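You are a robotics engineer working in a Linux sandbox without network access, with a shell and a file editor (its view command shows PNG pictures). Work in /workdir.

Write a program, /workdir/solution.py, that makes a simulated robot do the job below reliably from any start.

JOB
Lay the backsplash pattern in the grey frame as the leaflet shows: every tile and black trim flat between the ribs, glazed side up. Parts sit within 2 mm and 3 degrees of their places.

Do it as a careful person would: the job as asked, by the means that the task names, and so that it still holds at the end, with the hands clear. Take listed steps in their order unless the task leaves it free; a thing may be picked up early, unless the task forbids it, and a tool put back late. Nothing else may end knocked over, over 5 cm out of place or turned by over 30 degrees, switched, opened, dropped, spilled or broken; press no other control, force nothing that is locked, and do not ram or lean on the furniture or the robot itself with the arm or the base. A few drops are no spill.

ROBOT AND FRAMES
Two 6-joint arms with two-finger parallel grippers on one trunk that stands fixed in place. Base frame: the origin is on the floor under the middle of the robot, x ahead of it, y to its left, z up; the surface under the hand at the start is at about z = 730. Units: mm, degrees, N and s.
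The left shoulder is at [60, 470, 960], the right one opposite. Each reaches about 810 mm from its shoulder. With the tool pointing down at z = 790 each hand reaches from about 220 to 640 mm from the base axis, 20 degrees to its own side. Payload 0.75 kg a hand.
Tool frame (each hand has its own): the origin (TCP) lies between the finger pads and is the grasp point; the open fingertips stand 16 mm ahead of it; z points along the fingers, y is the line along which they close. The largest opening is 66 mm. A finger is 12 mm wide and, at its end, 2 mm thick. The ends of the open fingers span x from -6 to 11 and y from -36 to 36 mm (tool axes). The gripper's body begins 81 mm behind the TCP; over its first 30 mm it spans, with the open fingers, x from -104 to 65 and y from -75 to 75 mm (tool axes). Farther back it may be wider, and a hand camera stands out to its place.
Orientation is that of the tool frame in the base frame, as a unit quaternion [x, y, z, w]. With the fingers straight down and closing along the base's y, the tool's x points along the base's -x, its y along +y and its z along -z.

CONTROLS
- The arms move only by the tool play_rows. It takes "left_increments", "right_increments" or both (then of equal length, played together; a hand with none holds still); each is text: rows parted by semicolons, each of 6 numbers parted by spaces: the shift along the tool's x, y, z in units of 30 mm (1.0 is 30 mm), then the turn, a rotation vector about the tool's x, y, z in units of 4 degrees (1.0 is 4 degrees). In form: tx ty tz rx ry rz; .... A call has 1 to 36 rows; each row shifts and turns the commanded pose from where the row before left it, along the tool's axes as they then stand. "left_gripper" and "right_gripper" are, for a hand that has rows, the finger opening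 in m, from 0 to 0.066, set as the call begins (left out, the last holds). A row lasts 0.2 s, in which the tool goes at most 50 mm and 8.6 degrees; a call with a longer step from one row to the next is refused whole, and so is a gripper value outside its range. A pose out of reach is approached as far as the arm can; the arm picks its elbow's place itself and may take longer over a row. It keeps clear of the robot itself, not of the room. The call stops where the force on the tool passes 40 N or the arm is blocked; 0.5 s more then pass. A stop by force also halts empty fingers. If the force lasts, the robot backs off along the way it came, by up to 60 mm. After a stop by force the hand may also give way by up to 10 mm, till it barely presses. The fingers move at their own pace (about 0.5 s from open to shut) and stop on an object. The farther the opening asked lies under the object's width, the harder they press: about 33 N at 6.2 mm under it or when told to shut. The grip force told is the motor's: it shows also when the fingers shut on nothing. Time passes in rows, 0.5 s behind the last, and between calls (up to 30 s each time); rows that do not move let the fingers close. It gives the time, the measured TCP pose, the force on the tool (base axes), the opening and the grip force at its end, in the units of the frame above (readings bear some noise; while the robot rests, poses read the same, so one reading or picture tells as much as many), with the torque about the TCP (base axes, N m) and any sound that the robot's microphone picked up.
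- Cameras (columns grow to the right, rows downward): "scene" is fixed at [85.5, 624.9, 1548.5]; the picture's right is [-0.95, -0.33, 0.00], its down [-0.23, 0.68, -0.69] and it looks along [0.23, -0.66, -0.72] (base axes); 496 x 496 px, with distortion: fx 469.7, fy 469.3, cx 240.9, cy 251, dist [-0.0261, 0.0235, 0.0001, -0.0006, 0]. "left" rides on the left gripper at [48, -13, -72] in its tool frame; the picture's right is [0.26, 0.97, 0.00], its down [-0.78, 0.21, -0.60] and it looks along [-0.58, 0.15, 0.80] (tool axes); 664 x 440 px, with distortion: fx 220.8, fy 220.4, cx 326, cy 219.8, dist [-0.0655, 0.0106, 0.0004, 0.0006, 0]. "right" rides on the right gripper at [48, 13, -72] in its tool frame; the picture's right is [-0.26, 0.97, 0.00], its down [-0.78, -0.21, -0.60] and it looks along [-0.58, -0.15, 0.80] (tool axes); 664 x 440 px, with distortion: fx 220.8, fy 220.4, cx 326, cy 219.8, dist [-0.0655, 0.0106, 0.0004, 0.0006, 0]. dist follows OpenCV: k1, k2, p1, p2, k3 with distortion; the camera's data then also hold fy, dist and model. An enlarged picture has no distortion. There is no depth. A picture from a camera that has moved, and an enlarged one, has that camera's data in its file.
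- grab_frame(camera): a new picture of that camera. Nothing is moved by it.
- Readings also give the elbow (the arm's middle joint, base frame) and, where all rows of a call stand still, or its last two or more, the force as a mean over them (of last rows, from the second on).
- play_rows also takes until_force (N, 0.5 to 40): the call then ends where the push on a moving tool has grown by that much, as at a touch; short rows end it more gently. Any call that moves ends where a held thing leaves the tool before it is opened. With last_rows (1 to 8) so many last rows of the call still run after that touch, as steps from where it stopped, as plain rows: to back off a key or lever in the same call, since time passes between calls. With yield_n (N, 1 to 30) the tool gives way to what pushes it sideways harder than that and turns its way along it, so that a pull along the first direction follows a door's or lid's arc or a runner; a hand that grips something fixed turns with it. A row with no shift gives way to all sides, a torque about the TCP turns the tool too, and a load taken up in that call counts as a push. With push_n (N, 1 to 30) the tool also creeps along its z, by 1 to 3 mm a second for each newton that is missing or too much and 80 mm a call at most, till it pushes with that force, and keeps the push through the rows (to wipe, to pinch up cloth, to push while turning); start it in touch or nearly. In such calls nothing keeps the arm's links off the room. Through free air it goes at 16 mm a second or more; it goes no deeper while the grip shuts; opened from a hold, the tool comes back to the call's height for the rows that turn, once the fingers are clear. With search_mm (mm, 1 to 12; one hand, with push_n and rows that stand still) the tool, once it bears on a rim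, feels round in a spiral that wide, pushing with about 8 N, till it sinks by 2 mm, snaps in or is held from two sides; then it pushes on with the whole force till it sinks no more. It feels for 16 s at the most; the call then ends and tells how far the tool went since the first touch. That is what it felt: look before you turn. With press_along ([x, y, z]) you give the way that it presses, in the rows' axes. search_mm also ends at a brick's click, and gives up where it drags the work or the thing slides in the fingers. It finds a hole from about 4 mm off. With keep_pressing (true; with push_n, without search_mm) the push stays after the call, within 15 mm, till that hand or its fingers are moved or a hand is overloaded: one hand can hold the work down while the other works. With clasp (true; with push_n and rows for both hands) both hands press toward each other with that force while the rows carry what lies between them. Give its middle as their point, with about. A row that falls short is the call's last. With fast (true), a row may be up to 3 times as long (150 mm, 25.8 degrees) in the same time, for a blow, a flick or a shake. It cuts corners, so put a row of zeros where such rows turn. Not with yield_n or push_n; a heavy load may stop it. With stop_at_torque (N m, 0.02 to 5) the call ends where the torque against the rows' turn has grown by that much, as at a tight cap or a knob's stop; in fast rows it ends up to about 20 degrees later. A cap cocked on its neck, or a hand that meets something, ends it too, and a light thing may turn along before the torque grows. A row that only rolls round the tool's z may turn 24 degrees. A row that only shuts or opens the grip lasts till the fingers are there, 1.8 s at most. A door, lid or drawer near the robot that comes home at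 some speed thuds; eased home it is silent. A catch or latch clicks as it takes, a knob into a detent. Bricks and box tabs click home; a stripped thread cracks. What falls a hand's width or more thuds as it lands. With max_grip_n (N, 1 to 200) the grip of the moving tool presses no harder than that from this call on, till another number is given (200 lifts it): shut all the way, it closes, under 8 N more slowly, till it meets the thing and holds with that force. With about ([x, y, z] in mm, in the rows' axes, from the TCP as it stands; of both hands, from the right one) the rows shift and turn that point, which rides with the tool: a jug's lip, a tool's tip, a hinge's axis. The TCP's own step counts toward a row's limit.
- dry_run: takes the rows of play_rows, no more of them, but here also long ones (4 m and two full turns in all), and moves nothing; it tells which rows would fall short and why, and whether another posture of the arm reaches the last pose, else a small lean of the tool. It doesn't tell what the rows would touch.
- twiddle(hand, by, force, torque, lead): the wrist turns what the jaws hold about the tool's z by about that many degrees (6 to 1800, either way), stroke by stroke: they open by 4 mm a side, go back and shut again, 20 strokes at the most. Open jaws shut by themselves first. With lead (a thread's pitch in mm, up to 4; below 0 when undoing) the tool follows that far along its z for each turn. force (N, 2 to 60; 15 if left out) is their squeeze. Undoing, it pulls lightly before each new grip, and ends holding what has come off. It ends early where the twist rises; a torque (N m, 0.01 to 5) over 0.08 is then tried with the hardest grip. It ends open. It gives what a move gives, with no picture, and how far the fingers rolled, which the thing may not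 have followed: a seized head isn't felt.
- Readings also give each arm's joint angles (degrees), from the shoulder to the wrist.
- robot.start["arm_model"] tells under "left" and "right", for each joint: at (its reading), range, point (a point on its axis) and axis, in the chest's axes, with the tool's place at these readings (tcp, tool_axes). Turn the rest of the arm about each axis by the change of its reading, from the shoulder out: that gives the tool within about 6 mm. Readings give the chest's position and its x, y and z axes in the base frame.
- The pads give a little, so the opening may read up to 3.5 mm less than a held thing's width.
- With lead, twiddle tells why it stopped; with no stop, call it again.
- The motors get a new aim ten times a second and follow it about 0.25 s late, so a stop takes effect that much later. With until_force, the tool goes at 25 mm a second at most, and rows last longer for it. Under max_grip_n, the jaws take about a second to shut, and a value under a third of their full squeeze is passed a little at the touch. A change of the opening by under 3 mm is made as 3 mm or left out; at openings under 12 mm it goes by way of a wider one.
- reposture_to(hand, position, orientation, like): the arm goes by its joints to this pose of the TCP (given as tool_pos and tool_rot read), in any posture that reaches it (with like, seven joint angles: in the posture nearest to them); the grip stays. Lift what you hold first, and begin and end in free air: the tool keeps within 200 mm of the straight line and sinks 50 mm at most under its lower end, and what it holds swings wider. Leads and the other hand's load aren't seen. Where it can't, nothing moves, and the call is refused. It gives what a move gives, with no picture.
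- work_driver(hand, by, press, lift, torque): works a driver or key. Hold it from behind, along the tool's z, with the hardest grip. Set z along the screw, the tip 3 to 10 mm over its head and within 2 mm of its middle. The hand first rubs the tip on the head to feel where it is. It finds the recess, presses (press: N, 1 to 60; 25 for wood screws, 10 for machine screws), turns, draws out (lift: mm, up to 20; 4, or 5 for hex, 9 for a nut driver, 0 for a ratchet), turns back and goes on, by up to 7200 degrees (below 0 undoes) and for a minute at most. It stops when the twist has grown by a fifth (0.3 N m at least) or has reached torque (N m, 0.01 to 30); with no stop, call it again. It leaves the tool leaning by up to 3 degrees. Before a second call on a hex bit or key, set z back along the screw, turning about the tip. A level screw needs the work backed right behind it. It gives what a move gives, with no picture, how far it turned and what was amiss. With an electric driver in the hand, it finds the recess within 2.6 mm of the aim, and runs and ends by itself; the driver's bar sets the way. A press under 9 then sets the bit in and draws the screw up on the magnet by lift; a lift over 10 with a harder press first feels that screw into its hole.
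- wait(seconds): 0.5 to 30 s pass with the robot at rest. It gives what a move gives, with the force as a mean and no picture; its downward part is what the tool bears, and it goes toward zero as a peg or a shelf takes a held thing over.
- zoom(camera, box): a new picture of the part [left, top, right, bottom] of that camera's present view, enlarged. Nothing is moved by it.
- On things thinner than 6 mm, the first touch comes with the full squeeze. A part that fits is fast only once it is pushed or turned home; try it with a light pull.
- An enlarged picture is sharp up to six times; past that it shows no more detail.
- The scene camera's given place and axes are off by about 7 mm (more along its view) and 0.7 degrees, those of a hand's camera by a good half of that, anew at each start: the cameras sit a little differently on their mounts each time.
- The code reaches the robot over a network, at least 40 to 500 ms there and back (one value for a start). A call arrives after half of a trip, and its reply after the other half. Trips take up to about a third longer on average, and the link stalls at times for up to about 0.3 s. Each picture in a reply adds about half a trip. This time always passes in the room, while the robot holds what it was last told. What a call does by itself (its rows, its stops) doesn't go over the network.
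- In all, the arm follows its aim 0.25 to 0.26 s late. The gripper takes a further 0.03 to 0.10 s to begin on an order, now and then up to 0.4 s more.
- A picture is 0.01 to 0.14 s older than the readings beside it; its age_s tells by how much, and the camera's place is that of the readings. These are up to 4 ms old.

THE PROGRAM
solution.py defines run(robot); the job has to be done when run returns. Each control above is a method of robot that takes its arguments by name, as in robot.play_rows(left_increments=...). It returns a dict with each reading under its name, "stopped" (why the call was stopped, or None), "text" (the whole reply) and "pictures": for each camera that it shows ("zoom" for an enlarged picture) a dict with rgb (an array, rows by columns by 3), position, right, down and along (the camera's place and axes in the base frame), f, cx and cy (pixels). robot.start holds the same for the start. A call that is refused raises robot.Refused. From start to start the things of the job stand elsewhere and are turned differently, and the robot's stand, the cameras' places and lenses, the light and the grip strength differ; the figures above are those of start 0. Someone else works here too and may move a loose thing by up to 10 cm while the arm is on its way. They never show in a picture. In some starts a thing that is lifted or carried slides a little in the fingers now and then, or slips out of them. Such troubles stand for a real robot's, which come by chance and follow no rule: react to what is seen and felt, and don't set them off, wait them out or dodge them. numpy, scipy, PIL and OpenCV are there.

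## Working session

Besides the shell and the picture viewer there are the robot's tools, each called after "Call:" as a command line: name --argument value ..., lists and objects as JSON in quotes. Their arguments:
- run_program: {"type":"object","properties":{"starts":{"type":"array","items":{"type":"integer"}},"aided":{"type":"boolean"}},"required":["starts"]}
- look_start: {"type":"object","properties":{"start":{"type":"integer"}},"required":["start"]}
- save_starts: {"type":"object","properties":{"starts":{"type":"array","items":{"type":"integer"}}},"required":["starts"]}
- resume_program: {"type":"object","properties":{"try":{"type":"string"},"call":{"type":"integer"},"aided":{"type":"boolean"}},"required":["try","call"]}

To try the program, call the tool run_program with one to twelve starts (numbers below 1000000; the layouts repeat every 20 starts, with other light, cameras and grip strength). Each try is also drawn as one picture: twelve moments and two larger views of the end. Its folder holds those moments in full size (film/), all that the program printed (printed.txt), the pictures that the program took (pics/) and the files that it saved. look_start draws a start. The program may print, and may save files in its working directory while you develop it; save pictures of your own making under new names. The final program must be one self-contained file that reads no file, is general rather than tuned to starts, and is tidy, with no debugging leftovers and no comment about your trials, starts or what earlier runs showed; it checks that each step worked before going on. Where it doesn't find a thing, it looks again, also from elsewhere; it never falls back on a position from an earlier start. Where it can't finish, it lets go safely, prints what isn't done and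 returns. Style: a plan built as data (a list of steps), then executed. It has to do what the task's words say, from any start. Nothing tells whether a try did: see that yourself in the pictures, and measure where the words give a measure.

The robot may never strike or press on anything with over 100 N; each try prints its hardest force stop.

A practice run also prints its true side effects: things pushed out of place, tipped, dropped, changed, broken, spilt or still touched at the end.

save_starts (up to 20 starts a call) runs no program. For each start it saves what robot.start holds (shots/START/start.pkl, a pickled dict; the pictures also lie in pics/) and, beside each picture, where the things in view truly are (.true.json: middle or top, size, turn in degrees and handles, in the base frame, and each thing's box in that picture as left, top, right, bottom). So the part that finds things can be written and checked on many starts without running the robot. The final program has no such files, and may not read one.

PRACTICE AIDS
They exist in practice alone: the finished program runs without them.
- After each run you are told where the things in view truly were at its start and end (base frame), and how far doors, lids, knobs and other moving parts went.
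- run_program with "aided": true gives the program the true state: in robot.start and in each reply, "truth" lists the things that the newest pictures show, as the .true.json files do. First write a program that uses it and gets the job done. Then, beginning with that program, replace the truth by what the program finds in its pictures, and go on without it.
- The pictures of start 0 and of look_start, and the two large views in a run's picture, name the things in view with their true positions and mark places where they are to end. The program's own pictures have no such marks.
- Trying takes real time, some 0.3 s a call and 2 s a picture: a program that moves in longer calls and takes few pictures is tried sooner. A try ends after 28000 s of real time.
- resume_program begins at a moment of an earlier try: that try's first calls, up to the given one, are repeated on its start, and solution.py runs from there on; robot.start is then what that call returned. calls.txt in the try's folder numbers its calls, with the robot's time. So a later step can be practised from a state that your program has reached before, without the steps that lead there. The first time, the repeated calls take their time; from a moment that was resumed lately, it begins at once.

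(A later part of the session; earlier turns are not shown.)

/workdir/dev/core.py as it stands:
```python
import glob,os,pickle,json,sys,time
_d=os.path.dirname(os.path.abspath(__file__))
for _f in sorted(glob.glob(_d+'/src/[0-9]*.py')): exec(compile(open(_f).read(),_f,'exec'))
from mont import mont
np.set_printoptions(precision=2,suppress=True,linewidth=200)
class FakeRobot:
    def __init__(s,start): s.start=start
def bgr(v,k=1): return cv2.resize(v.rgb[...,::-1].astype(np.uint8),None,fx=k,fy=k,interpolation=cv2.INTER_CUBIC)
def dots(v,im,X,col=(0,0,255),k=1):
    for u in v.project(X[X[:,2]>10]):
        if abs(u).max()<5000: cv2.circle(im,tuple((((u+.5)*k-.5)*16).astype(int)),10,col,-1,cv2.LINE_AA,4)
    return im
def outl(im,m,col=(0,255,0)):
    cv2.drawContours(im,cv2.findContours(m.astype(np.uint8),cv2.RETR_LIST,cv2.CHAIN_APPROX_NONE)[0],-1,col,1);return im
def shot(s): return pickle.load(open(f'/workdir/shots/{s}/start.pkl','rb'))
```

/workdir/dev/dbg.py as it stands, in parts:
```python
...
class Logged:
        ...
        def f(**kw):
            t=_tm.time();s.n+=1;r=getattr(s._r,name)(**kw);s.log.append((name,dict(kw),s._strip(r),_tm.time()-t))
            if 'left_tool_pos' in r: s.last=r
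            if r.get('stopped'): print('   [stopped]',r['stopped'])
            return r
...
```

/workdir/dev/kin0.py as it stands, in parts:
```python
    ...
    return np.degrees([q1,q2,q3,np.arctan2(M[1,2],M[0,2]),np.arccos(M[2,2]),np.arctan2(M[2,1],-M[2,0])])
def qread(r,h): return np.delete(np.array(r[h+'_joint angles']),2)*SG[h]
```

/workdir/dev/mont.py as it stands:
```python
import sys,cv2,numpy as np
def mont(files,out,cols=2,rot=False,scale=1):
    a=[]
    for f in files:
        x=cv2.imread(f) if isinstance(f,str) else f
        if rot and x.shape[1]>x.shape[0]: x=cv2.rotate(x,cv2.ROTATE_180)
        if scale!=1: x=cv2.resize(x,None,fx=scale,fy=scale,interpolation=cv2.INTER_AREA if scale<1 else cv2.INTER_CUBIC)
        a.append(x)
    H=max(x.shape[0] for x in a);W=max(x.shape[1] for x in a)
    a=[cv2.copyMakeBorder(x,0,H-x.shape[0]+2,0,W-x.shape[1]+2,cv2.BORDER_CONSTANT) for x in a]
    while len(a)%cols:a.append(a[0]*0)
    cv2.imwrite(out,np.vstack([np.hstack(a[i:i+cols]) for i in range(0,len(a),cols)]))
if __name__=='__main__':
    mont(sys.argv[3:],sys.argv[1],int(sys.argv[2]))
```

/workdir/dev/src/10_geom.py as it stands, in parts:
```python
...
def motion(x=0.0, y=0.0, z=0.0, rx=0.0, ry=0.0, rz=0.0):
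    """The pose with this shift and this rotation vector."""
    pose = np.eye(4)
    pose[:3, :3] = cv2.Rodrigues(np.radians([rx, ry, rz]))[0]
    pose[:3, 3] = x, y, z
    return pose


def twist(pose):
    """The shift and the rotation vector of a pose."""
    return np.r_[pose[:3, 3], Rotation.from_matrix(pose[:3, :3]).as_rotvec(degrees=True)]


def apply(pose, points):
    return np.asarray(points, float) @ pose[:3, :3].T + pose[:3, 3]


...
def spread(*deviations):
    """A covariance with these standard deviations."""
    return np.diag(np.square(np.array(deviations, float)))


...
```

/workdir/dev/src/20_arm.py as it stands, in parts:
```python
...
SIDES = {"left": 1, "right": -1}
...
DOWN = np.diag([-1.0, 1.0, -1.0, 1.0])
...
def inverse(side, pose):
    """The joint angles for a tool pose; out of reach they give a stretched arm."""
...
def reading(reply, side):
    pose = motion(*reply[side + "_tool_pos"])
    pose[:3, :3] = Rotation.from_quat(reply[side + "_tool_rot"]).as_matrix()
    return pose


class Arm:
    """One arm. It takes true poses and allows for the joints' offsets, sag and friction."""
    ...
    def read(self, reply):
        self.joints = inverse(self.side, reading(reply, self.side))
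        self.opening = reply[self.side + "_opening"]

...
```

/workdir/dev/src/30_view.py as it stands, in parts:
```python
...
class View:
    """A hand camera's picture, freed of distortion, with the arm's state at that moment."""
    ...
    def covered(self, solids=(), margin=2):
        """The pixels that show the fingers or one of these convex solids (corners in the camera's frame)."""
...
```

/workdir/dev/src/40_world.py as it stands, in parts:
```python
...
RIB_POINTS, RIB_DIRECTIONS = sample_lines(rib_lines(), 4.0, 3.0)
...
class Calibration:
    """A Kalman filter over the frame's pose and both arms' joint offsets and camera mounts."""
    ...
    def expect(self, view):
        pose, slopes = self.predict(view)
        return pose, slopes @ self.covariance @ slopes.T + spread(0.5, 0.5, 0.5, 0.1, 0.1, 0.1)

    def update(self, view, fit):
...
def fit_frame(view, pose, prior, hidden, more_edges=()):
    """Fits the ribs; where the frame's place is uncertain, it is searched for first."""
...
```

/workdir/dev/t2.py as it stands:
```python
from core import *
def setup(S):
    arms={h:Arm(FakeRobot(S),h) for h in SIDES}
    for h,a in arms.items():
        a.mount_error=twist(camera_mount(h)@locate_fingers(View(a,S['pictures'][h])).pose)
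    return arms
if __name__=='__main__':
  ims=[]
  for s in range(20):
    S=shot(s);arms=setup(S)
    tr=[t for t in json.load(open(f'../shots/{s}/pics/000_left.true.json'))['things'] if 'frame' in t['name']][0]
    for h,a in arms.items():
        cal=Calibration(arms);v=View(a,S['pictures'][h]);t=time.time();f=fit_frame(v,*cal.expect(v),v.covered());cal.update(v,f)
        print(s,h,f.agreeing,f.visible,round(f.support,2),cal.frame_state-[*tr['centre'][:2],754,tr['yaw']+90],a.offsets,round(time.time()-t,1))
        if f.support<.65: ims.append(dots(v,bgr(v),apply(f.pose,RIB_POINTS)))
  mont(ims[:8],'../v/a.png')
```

View /workdir/runs/008_start16/film.png

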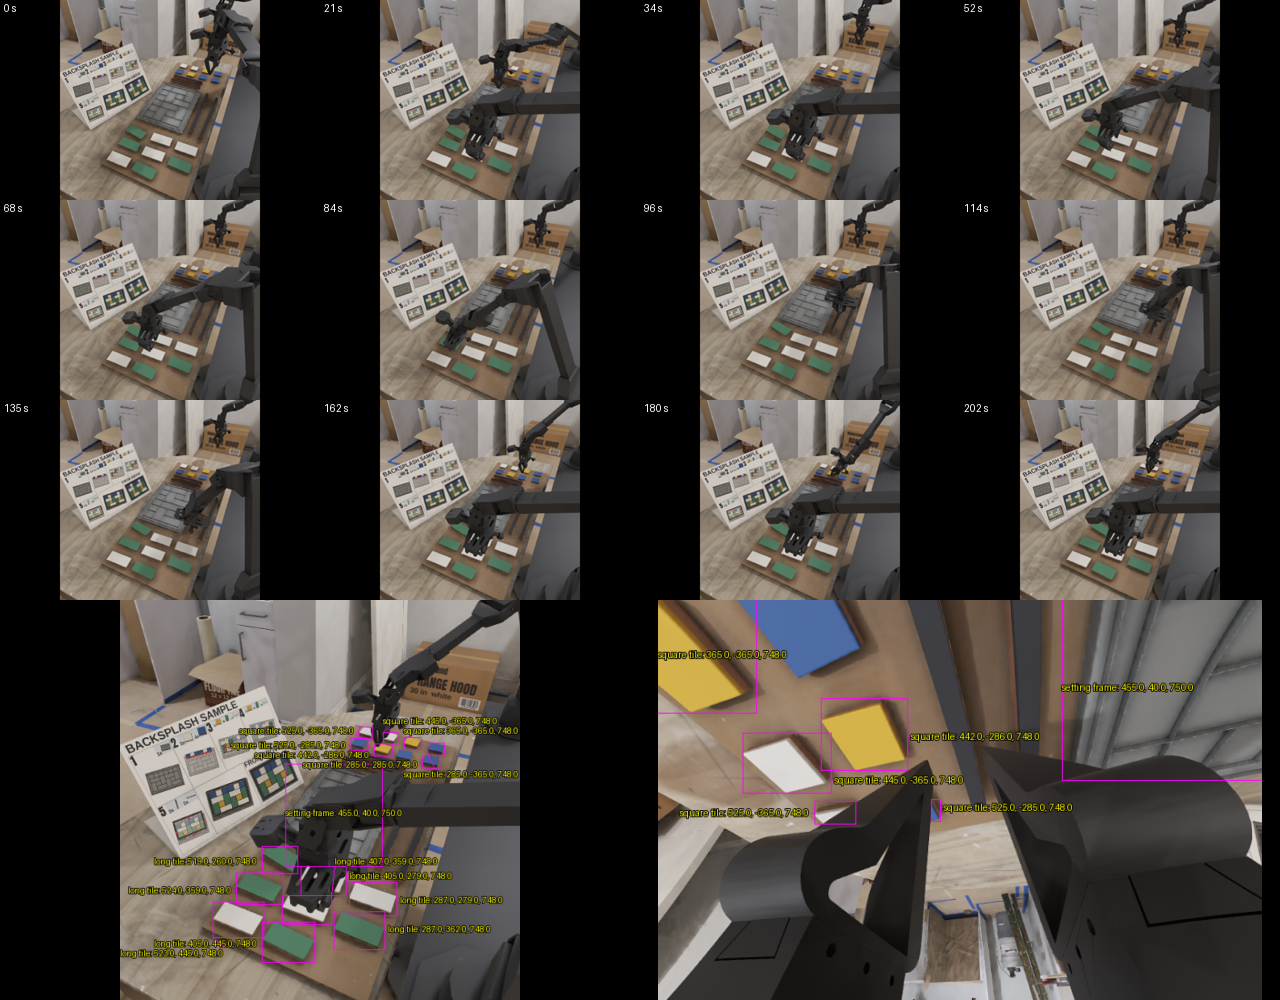

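```bash
cd /workdir/dev; cat >> core.py <<'E'
class Run:
    def __init__(s,n):
        s.dir=glob.glob(f'/workdir/runs/{n:03d}_*')[0];s.log,s.notes=pickle.load(open(s.dir+'/log.pkl','rb'))
    def picture(s,i,cam=None):
        k=cam or list(s.log[i][2]['pictures'])[0];p=dict(s.log[i][2]['pictures'][k]);p['rgb']=cv2.imread(f'{s.dir}/pics/{i:03d}_{k}.png')[...,::-1].copy();return p
    def reply(s,i):
        while 'left_tool_pos' not in s.log[i][2]: i-=1
        return s.log[i][2]
    def view(s,nt):
        a=Arm(FakeRobot(s.reply(nt['n'])),nt['side']);a.offsets=nt['off'].copy();a.mount_error=nt['me'].copy();a.grey=nt['grey'];return View(a,s.picture(nt['n']))
    def commands(s,h):
        T=reading(s.log[0][2],h)
        for i,(n,kw,r,_) in enumerate(s.log):
            if n=='play_rows' and h+'_increments' in kw:
                for row in kw[h+'_increments'].split(';'): T=T@motion(*np.array(row.split(),float)*[30,30,30,4,4,4])
                yield i,T,reading(r,h),r
E
cat > t4.py <<'E'
from core import *
R=Run(8);print(open(R.dir+'/calls.txt').read()[:900])
for h in SIDES:
    print(h,twist(reading(R.log[0][2],h)@DOWN))
    for i,T,M,r in list(R.commands(h))[::3]:
        print(i,M[:3,3],'d',(T-M)[:3,3],twist(T@inv(M))[3:],'lead',inverse(h,T)-inverse(h,M),'q5',inverse(h,M)[4].round())
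E
python3 t4.py
```

```text
1 4.6 s play_rows
2 6.6 s play_rows
3 6.7 s grab_frame
4 11.4 s play_rows
5 11.5 s grab_frame
6 14.9 s play_rows
7 15.0 s grab_frame
8 17.8 s play_rows
9 21.4 s play_rows
10 21.5 s grab_frame
11 25.1 s play_rows
12 25.2 s grab_frame
13 28.6 s play_rows
14 28.6 s grab_frame
15 31.2 s play_rows
16 31.3 s grab_frame
17 33.5 s play_rows
18 33.6 s grab_frame
19 36.7 s play_rows
20 36.8 s grab_frame
21 40.7 s play_rows
22 43.2 s play_rows
23 43.3 s grab_frame
24 46.6 s play_rows
25 46.7 s grab_frame
26 49.1 s play_rows
27 49.2 s grab_frame
28 51.7 s play_rows
29 52.5 s play_rows
30 52.6 s grab_frame
31 53.8 s play_rows
32 53.9 s grab_frame
33 54.1 s zoom
34 55.0 s play_rows
35 55.1 s grab_frame
36 56.1 s play_rows
37 56.9 s play_rows
38 57.0 s grab_frame
39 57.2 s zoom
40 58.9 s play_rows
41 59.7 s play_rows
42 59.8 s grab_frame
43 60.8 s play_rows
44 60.9 s grab_frame
45 61.1 s zoom
46 62.3 s
left [ 277.5    78.4  1047.5     0.8     0.46   -0.34]
2 [404.4 103.9 879.4] d [ 2.13  0.45 -3.17] [-0.16 -0.26 -0.41] lead [ 0.18  0.23  0.23  0.08 -0.76  0.57] q5 71.0
8 [332.6 434.6 929.4] d [0.33 1.23 6.1 ] [ 1.   -0.39 -0.15] lead [-0.48 -0.74 -0.6   1.17  0.96 -0.92] q5 64.0
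26 [ 472.5  373.1 1001.8] d [ 2.14 -2.64  0.84] [ 0.74 -0.28 -0.14] lead [-0.65  0.42 -0.81  0.76  0.23 -0.61] q5 87.0
31 [408.2 359.8 793.8] d [-1.26  4.97 -4.18] [ 1.17  0.18 -0.2 ] lead [ 0.11  0.47  0.28  1.54 -0.31 -0.83] q5 44.0
37 [410.1 363.8 766.5] d [ 4.26  3.34 -1.88] [ 0.81 -0.34  0.02] lead [ 0.2   0.6  -0.67  1.39 -0.08 -0.91] q5 39.0
43 [411.1 364.6 787. ] d [ 6.24  1.13 10.5 ] [ 0.42 -1.62 -0.11] lead [-0.03 -1.44 -0.38  1.23  0.33 -0.84] q5 44.0
50 [408.4 362.3 771.2] d [ 3.4   6.06 -0.76] [ 0.86 -0.52 -0.28] lead [ 0.52  0.18 -0.17  1.51 -0.3  -0.36] q5 41.0
53 [414.1 360.8 815.4] d [ 4.44  5.15 11.36] [ 0.53 -1.31 -0.1 ] lead [ 0.48 -1.64 -0.21  1.21  0.72 -0.27] q5 47.0
58 [523.3 373.7 791.9] d [-2.85  3.69 -3.49] [ 0.97  0.   -0.42] lead [ 0.09  0.15  0.78  3.71 -0.3  -2.82] q5 15.0
64 [522.1 378.2 763.7] d [-2.22  5.96 -2.42] [ 0.97  0.4  -0.01] lead [ 0.4   0.11  0.39  1.64  0.43 -0.84] q5 12.0
69 [522.1 377.5 766.8] d [ 5.88  4.88 11.03] [ 0.66 -1.71 -0.28] lead [ 0.51 -1.27  0.13  3.59  0.06 -2.37] q5 13.0
76 [520.2 377.4 787.1] d [4.45 0.61 9.75] [ 0.77 -1.83 -0.26] lead [-0.23 -1.08  0.16  5.13  0.04 -4.49] q5 15.0
80 [521.2 376.3 765.2] d [-0.44  3.11 -2.75] [ 1.03 -0.16 -0.35] lead [ 0.04  0.38  0.22  4.36  0.15 -3.54] q5 13.0
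84 [305.8  50.1 832.5] d [ 0.23  2.61 -4.9 ] [0.58 0.48 0.06] lead [ 0.24  0.55  0.05 -0.11  0.2   0.21] q5 46.0
91 [304.5  53.9 779.4] d [-2.56  4.21 -7.03] [ 0.8   0.34 -0.21] lead [-0.02  0.54  0.56  0.13 -0.24  0.16] q5 38.0
97 [308.5  59.5 801.3] d [ 4.48 -4.69 12.21] [-1.45 -1.   -0.  ] lead [ 0.13 -1.21 -0.41 -0.08 -0.12  0.21] q5 42.0
104 [302.5  55.3 784.4] d [ 0.08  1.47 -5.72] [ 0.27  0.23 -0.39] lead [ 0.17  0.73 -0.04 -0.32 -0.19  0.84] q5 38.0
107 [311.2  57.7 829.1] d [ 2.1  -2.49 10.92] [-0.99 -0.69  0.01] lead [ 0.04 -1.19 -0.2   0.02  0.19 -0.01] q5 45.0
112 [303.1 111.6 805.8] d [-0.54  2.55 -6.95] [0.87 0.39 0.19] lead [ 0.03  0.88 -0.    0.48 -0.3  -0.46] q5 26.0
120 [307.9 109.1 780.1] d [ 1.36  1.01 -4.05] [ 0.53  0.11 -0.04] lead [ 0.14  0.68 -0.41  0.82 -0.06 -0.56] q5 24.0
126 [343.8 113.5 815. ] d [ 3.85 -0.38 -0.83] [0.32 0.11 0.1 ] lead [ 0.24  0.54 -0.95  1.11  0.43 -1.05] q5 32.0
131 [309.2 108.8 780.1] d [ 2.21 -1.24 -1.98] [ 0.08 -0.3   0.08] lead [-0.03  0.5  -0.45 -0.1  -0.34  0.17] q5 24.0
135 [307.8 158.7 841.1] d [-2.56  1.9   2.96] [ 0.2  -0.15  0.05] lead [-0.17 -0.96  0.59  0.83 -0.05 -0.97] q5 31.0
141 [312.3 153.6 789.3] d [ 0.34  1.95 -4.29] [ 0.22 -0.17  0.03] lead [ 0.15  0.58  0.22 -1.14 -0.44  1.53] q5 26.0
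147 [310.4 157.3 778.1] d [-1.93  3.96 -4.15] [ 0.79  0.37 -0.  ] lead [ 0.13  0.32  0.35  0.69 -0.22 -0.44] q5 25.0
154 [308.3 157.1 798.8] d [ 1.22 -0.14  5.66] [-0.11 -0.74  0.63] lead [-0.22 -1.15  0.36  0.4  -0.67 -1.  ] q5 27.0
158 [309.3 156.4 777.5] d [-0.28  4.87 -5.21] [0.7  0.2  0.12] lead [ 0.39  0.54  0.34  0.   -0.3   0.48] q5 25.0
right [ 308.9  -171.7  1058.8    -0.57    0.34    0.11]
1 [ 338.6 -438.5  930.7] d [-0.04 -1.15 -4.74] [-0.49  0.73 -0.1 ] lead [ 0.06  0.91  0.06 -0.46 -0.2   0.36] q5 63.0
13 [414.9  -3.6 824.7] d [-3.73  0.66 -1.53] [ 0.17 -0.09  0.06] lead [ 0.31 -1.25  2.77  0.04 -1.72  0.19] q5 89.0
19 [ 263.7   20.4 1005.2] d [ 3.16  0.89 -0.75] [ 0.21 -0.03 -0.02] lead [-0.29  0.51 -0.79  0.05  0.08 -0.26] q5 103.0
163 [ 363.  -290.5  831.1] d [-4.73 -2.47 -4.78] [-0.72  0.51  0.32] lead [ 0.25  0.29  0.8  -0.48 -0.3   0.25] q5 50.0
170 [ 370.8 -288.5  769.4] d [-0.27  1.06 -4.14] [-0.37 -0.04  0.18] lead [ 0.35  0.74 -0.18 -0.51 -0.42  0.57] q5 39.0
173 [ 369.2 -288.   768.8] d [6.41 1.13 4.62] [ 0.49 -1.44  0.02] lead [-0.19 -0.61 -0.26 -0.43 -0.62  0.11] q5 39.0
179 [ 370.2 -288.1  792.5] d [6.25 2.09 7.04] [ 0.4  -1.25 -0.12] lead [-0.05 -0.77 -0.64 -0.4   0.11  0.37] q5 43.0
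186 [ 369.2 -286.9  773.8] d [-1.25 -4.63 -5.23] [-0.43  0.36 -0.19] lead [-0.43  0.63  0.4  -0.3  -0.5  -0.02] q5 40.0
189 [ 373.6 -282.2  818.7] d [ 4.03 -1.    8.98] [ 0.22 -1.02  0.26] lead [-0.27 -1.25 -0.26 -0.45  0.52 -0.21] q5 47.0
194 [ 443.6 -294.5  796.6] d [ 3.18 -1.85 -4.29] [-0.25 -0.37  0.37] lead [-0.46  0.95 -0.14 -3.22 -0.28  2.48] q5 22.0
200 [ 446.9 -294.3  769.2] d [ 0.97 -5.71  4.93] [ 0.16 -0.89 -0.29] lead [-0.66 -0.99  1.04 -2.67  0.18  2.35] q5 22.0
203 [ 441.6 -297.1  764.6] d [-3.33 -2.84 -4.01] [-0.59  0.39 -0.01] lead [ 0.06  0.4   0.48 -0.62  0.27  0.6 ] q5 22.0
209 [ 440.2 -295.7  786.6] d [ 0.17 -2.79  6.77] [ 0.16 -0.84 -0.12] lead [-0.21 -1.29  0.81 -1.1   0.19  0.91] q5 22.0
216 [ 439.1 -297.8  770.7] d [-2.14 -1.9  -4.94] [-0.93  0.24  0.41] lead [ 0.15  0.75  0.2  -1.03  0.45  0.56] q5 22.0
219 [ 439.7 -295.9  815.4] d [ 4.9  -2.31  5.76] [ 0.27 -0.96 -0.6 ] lead [-0.5  -0.56 -0.24 -0.69  0.25  0.62] q5 23.0
224 [ 451.3 -222.8  799.1] d [-2.64 -3.14 -5.92] [-0.6   0.02  0.01] lead [ 0.07  0.31  0.87 -0.8  -0.78  0.66] q5 45.0
230 [ 447.6 -221.4  772.8] d [2.3  1.74 8.24] [ 0.73 -1.49  0.37] lead [ 0.11 -1.34  0.72 -0.46 -1.01  0.14] q5 41.0
235 [ 444.1 -223.1  773.6] d [ 1.44 -0.71  7.36] [ 0.19 -0.83  0.11] lead [-0.05 -1.16  0.47 -0.45 -0.09  0.16] q5 42.0
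241 [ 479.5 -226.3  811. ] d [ 3.23 -0.13 -0.95] [ 0.1  -0.56  0.21] lead [-0.14  0.25 -0.2  -0.27 -0.59 -0.16] q5 52.0
246 [ 441.  -223.2  773.3] d [ 5.57 -2.55 -3.93] [ 0.12 -0.5  -0.44] lead [-0.59  0.75 -0.41 -0.37 -0.82  0.17] q5 42.0
```

```bash
cd /workdir/dev; python3 - <<'E'
s=open('core.py').read()
s=s.replace("""p['rgb']=cv2.imread(f'{s.dir}/pics/{i:03d}_{k}.png')[...,::-1].copy();return p""","""p['rgb']=cv2.imread(s.file(i,k))[...,::-1].copy();return p
    def file(s,i,k):
        if i==0: return f'{s.dir}/pics/000_{k}.png'
        fs=sorted((f for f in glob.glob(s.dir+'/pics/*.png') if '/000_' not in f),key=lambda f:int(os.path.basename(f).split('_')[0]))
        return fs[sum(1 for l in s.log[1:i] if l[2].get('pictures'))]""")
open('core.py','w').write(s)
E
cat > t5.py <<'E'
from t2 import *
R=Run(8);S=dict(R.log[0][2]);S['pictures']={k:R.picture(0,k) for k in SIDES};arms=setup(S);cal=Calibration(arms)
cal.frame_state[:2]=[444,48];cal.covariance[:2,:2]=spread(20,20);ims=[]
for i in (3,5,7,10,12,14):
    p=R.picture(i);a=arms[R.log[i][1]['camera']];a.read(R.reply(i));v=View(a,p);pose,pr=cal.expect(v);f=fit_frame(v,pose,pr,v.covered())
    print(i,f.agreeing,f.visible,twist(inv(pose)@f.pose),np.sqrt(pr.diagonal()),R.reply(i)[a.side+'_joint angles'],v.joints)
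    ims.append(dots(v,bgr(v),apply(f.pose,RIB_POINTS)))
    if f.support>.6: cal.update(v,f)
mont(ims[2:],'../v/a.png')
for s in range(20):
    S=shot(s);print(s,[twist(reading(S,h)@DOWN) for h in SIDES])
E
python3 t5.py
```

```text
3 479 606 [ 9.09 -1.21 -2.94 -1.11  3.91  5.13] [29.32 28.98 23.61  2.85  2.77  5.79] [46.7, 34.2, 0.0, 74.3, 0.2, 71.4, 36.8] [-46.7   34.38  74.04  -0.19  71.53 -36.9 ]
5 454 571 [ 0.14 -1.52  0.66 -0.13  0.   -0.07] [0.98 1.85 0.96 0.37 0.36 0.14] [41.4, 44.6, 0.0, 61.8, 4.1, 75.7, -27.1] [-41.35  44.79  61.37  -4.14  75.98  27.06]
7 500 543 [-0.49  0.9  -0.61 -0.03  0.25  0.  ] [0.82 0.68 0.66 0.16 0.2  0.12] [46.2, 43.9, 0.0, 66.6, 3.9, 70.7, 58.7] [-46.23  44.    66.39  -3.89  70.84 -58.8 ]
10 420 510 [-12.46  -9.31  -4.95  -0.08   2.92  -1.2 ] [24.67 22.62 26.11  2.97  2.71  3.21] [51.0, 63.7, 0.0, 19.9, 0.0, 96.8, 41.2] [50.96 63.79 19.56  0.03 96.7  41.31]
12 256 563 [-0.49 -0.12 -1.7  -0.38  0.45  0.39] [1.52 1.57 0.83 0.35 0.37 0.18] [46.8, 54.3, 0.0, 43.6, 3.8, 79.1, -22.2] [ 46.79  54.22  43.76   3.94  79.03 -22.22]
14 246 513 [ 1.29  1.27 -0.11 -0.84 -0.28  0.1 ] [0.82 0.99 0.66 0.2  0.21 0.15] [52.0, 63.3, 0.0, 30.0, 2.1, 89.1, 63.0] [52.04 63.41 29.84  2.05 89.17 63.07]
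0 [array([351.2 ,  23.4 , 985.9 ,   0.92,   0.57,  -0.34]), array([ 426.1 , -330.8 , 1031.9 ,   -0.23,    0.69,    0.23])]
1 [array([347.8 ,  55.4 , 996.9 ,   0.92,   0.57,  -0.34]), array([ 340.  , -242.5 , 1058.8 ,   -0.57,    0.57,    0.11])]
2 [array([ 319.  ,  151.6 , 1031.9 ,    0.69,    0.46,   -0.23]), array([ 334.7 , -110.2 , 1024.6 ,   -0.8 ,    0.46,    0.23])]
3 [array([329.1 , 127.3 , 996.3 ,   0.8 ,   0.57,  -0.34]), array([ 326.1 , -135.1 , 1059.8 ,   -0.69,    0.46,    0.23])]
4 [array([ 360.3 ,  210.7 , 1008.6 ,    0.46,    0.69,   -0.23]), array([ 335.7 , -108.1 , 1038.4 ,   -0.8 ,    0.57,    0.23])]
5 [array([ 335.5 ,  108.6 , 1038.2 ,    0.69,    0.69,   -0.23]), array([ 307.1 , -173.6 , 1082.8 ,   -0.57,    0.57,    0.23])]
6 [array([350.4 ,  27.3 , 973.9 ,   0.92,   0.57,  -0.23]), array([ 427.4 , -372.5 , 1054.5 ,   -0.23,    0.8 ,    0.11])]
7 [array([ 417.1 ,  228.4 , 1007.1 ,    0.57,    0.8 ,   -0.23]), array([ 325.3 , -136.3 , 1027.7 ,   -0.57,    0.57,    0.23])]
8 [array([381.2 , 169.3 , 980.3 ,   0.57,   0.57,  -0.23]), array([ 373.1 , -186.  , 1003.  ,   -0.69,    0.69,    0.11])]
9 [array([ 332.9 ,  118.1 , 1025.6 ,    0.69,    0.46,   -0.23]), array([ 386.3 , -155.4 ,  982.2 ,   -0.57,    0.57,    0.23])]
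10 [array([ 323.7 ,  140.7 , 1028.7 ,    0.8 ,    0.57,   -0.23]), array([ 324.4 , -138.2 , 1023.9 ,   -0.69,    0.57,    0.23])]
11 [array([ 364.9 ,  203.  , 1021.9 ,    0.46,    0.69,   -0.23]), array([ 274.1 ,  -89.5 , 1074.7 ,   -0.8 ,    0.46,    0.34])]
12 [array([ 281.7 ,   62.3 , 1058.4 ,    0.8 ,    0.46,   -0.23]), array([ 375.5 , -234.4 ,  992.8 ,   -0.57,    0.57,    0.34])]
13 [array([ 278.  ,   78.7 , 1058.5 ,    0.92,    0.46,   -0.23]), array([ 418.2 , -237.9 ,  989.8 ,   -0.46,    0.69,    0.23])]
14 [array([379.8 , 172.6 , 991.  ,   0.57,   0.69,  -0.23]), array([ 358.1 , -214.8 , 1046.4 ,   -0.57,    0.46,    0.11])]
15 [array([ 267.5 ,  109.4 , 1077.4 ,    0.69,    0.34,   -0.23]), array([ 359.6 , -211.8 , 1053.3 ,   -0.57,    0.57,    0.23])]
16 [array([ 277.5 ,   78.4 , 1047.5 ,    0.8 ,    0.46,   -0.34]), array([ 308.9 , -171.7 , 1058.8 ,   -0.57,    0.34,    0.11])]
17 [array([ 328.9 ,  127.6 , 1015.8 ,    0.69,    0.46,   -0.34]), array([ 325.3 , -136.3 , 1048.6 ,   -0.69,    0.46,    0.23])]
18 [array([ 334.4 ,  112.8 , 1021.1 ,    0.92,    0.57,   -0.23]), array([ 351.3 , -225.9 , 1012.7 ,   -0.46,    0.46,    0.23])]
19 [array([ 283.4 ,   51.6 , 1044.6 ,    0.8 ,    0.46,   -0.34]), array([ 400.2 , -283.5 , 1054.1 ,   -0.46,    0.69,    0.11])]
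```

View /workdir/v/a.png

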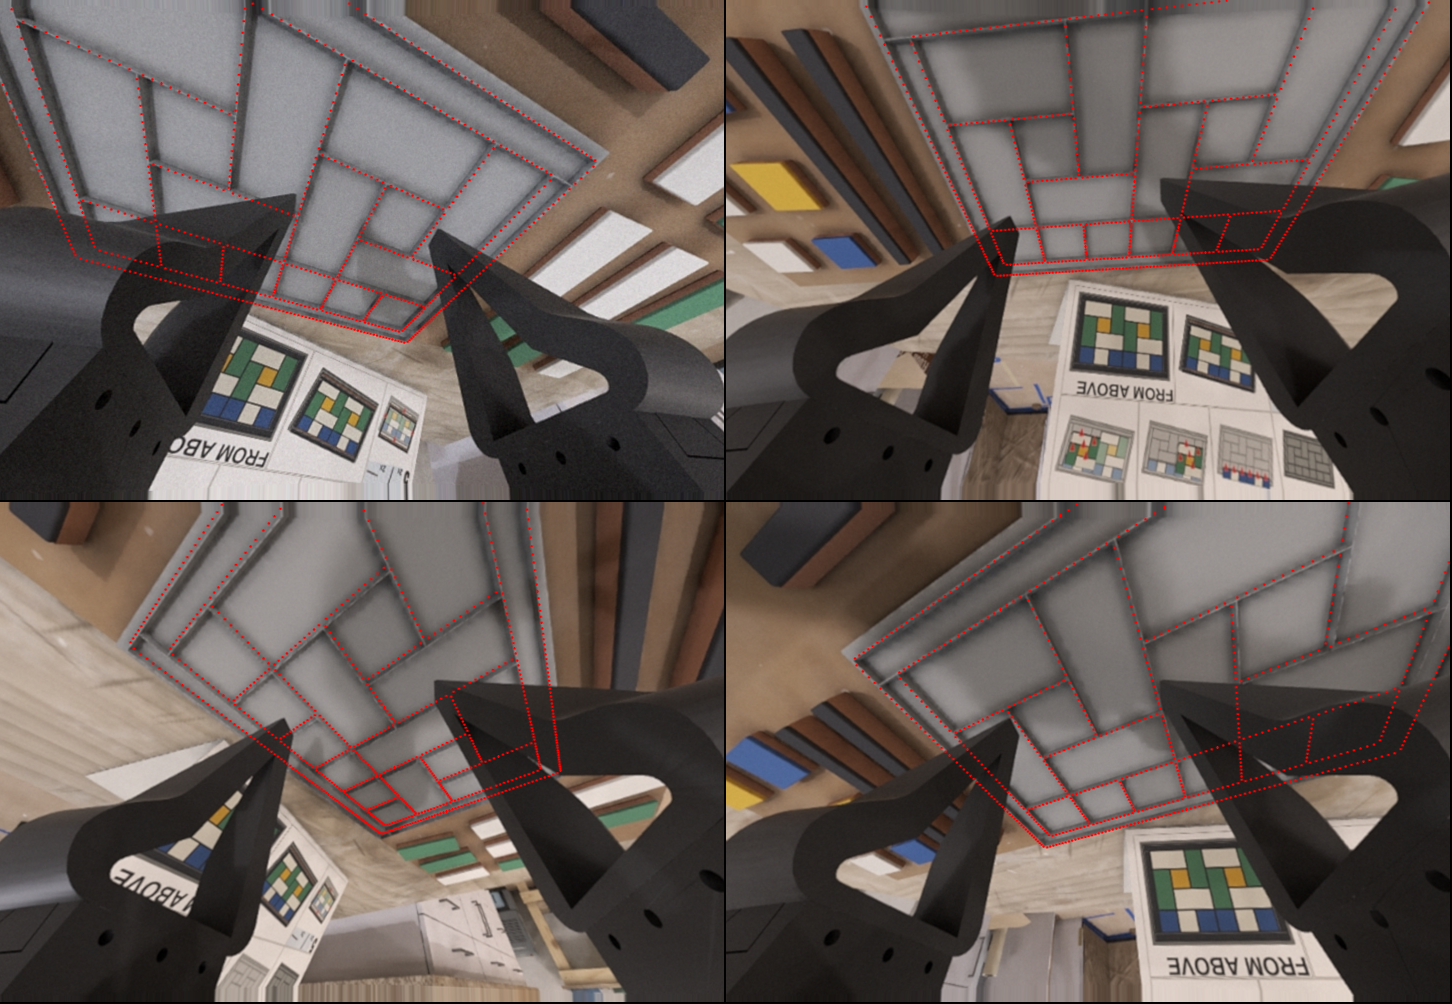

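```bash
cd /workdir/dev; cat > t6.py <<'E'
from core import *
R=Run(8);ims=[]
for nt in R.notes:
    if nt['tag']=='lift': ims.append(bgr(R.view(nt)))
mont(ims,'../v/a.png');ims=[]
for nt in R.notes:
    if nt['tag']=='liftz': ims.append(bgr(R.view(nt)))
mont(ims,'../v/b.png')
E
python3 t6.py
```

```text
(no output)
```

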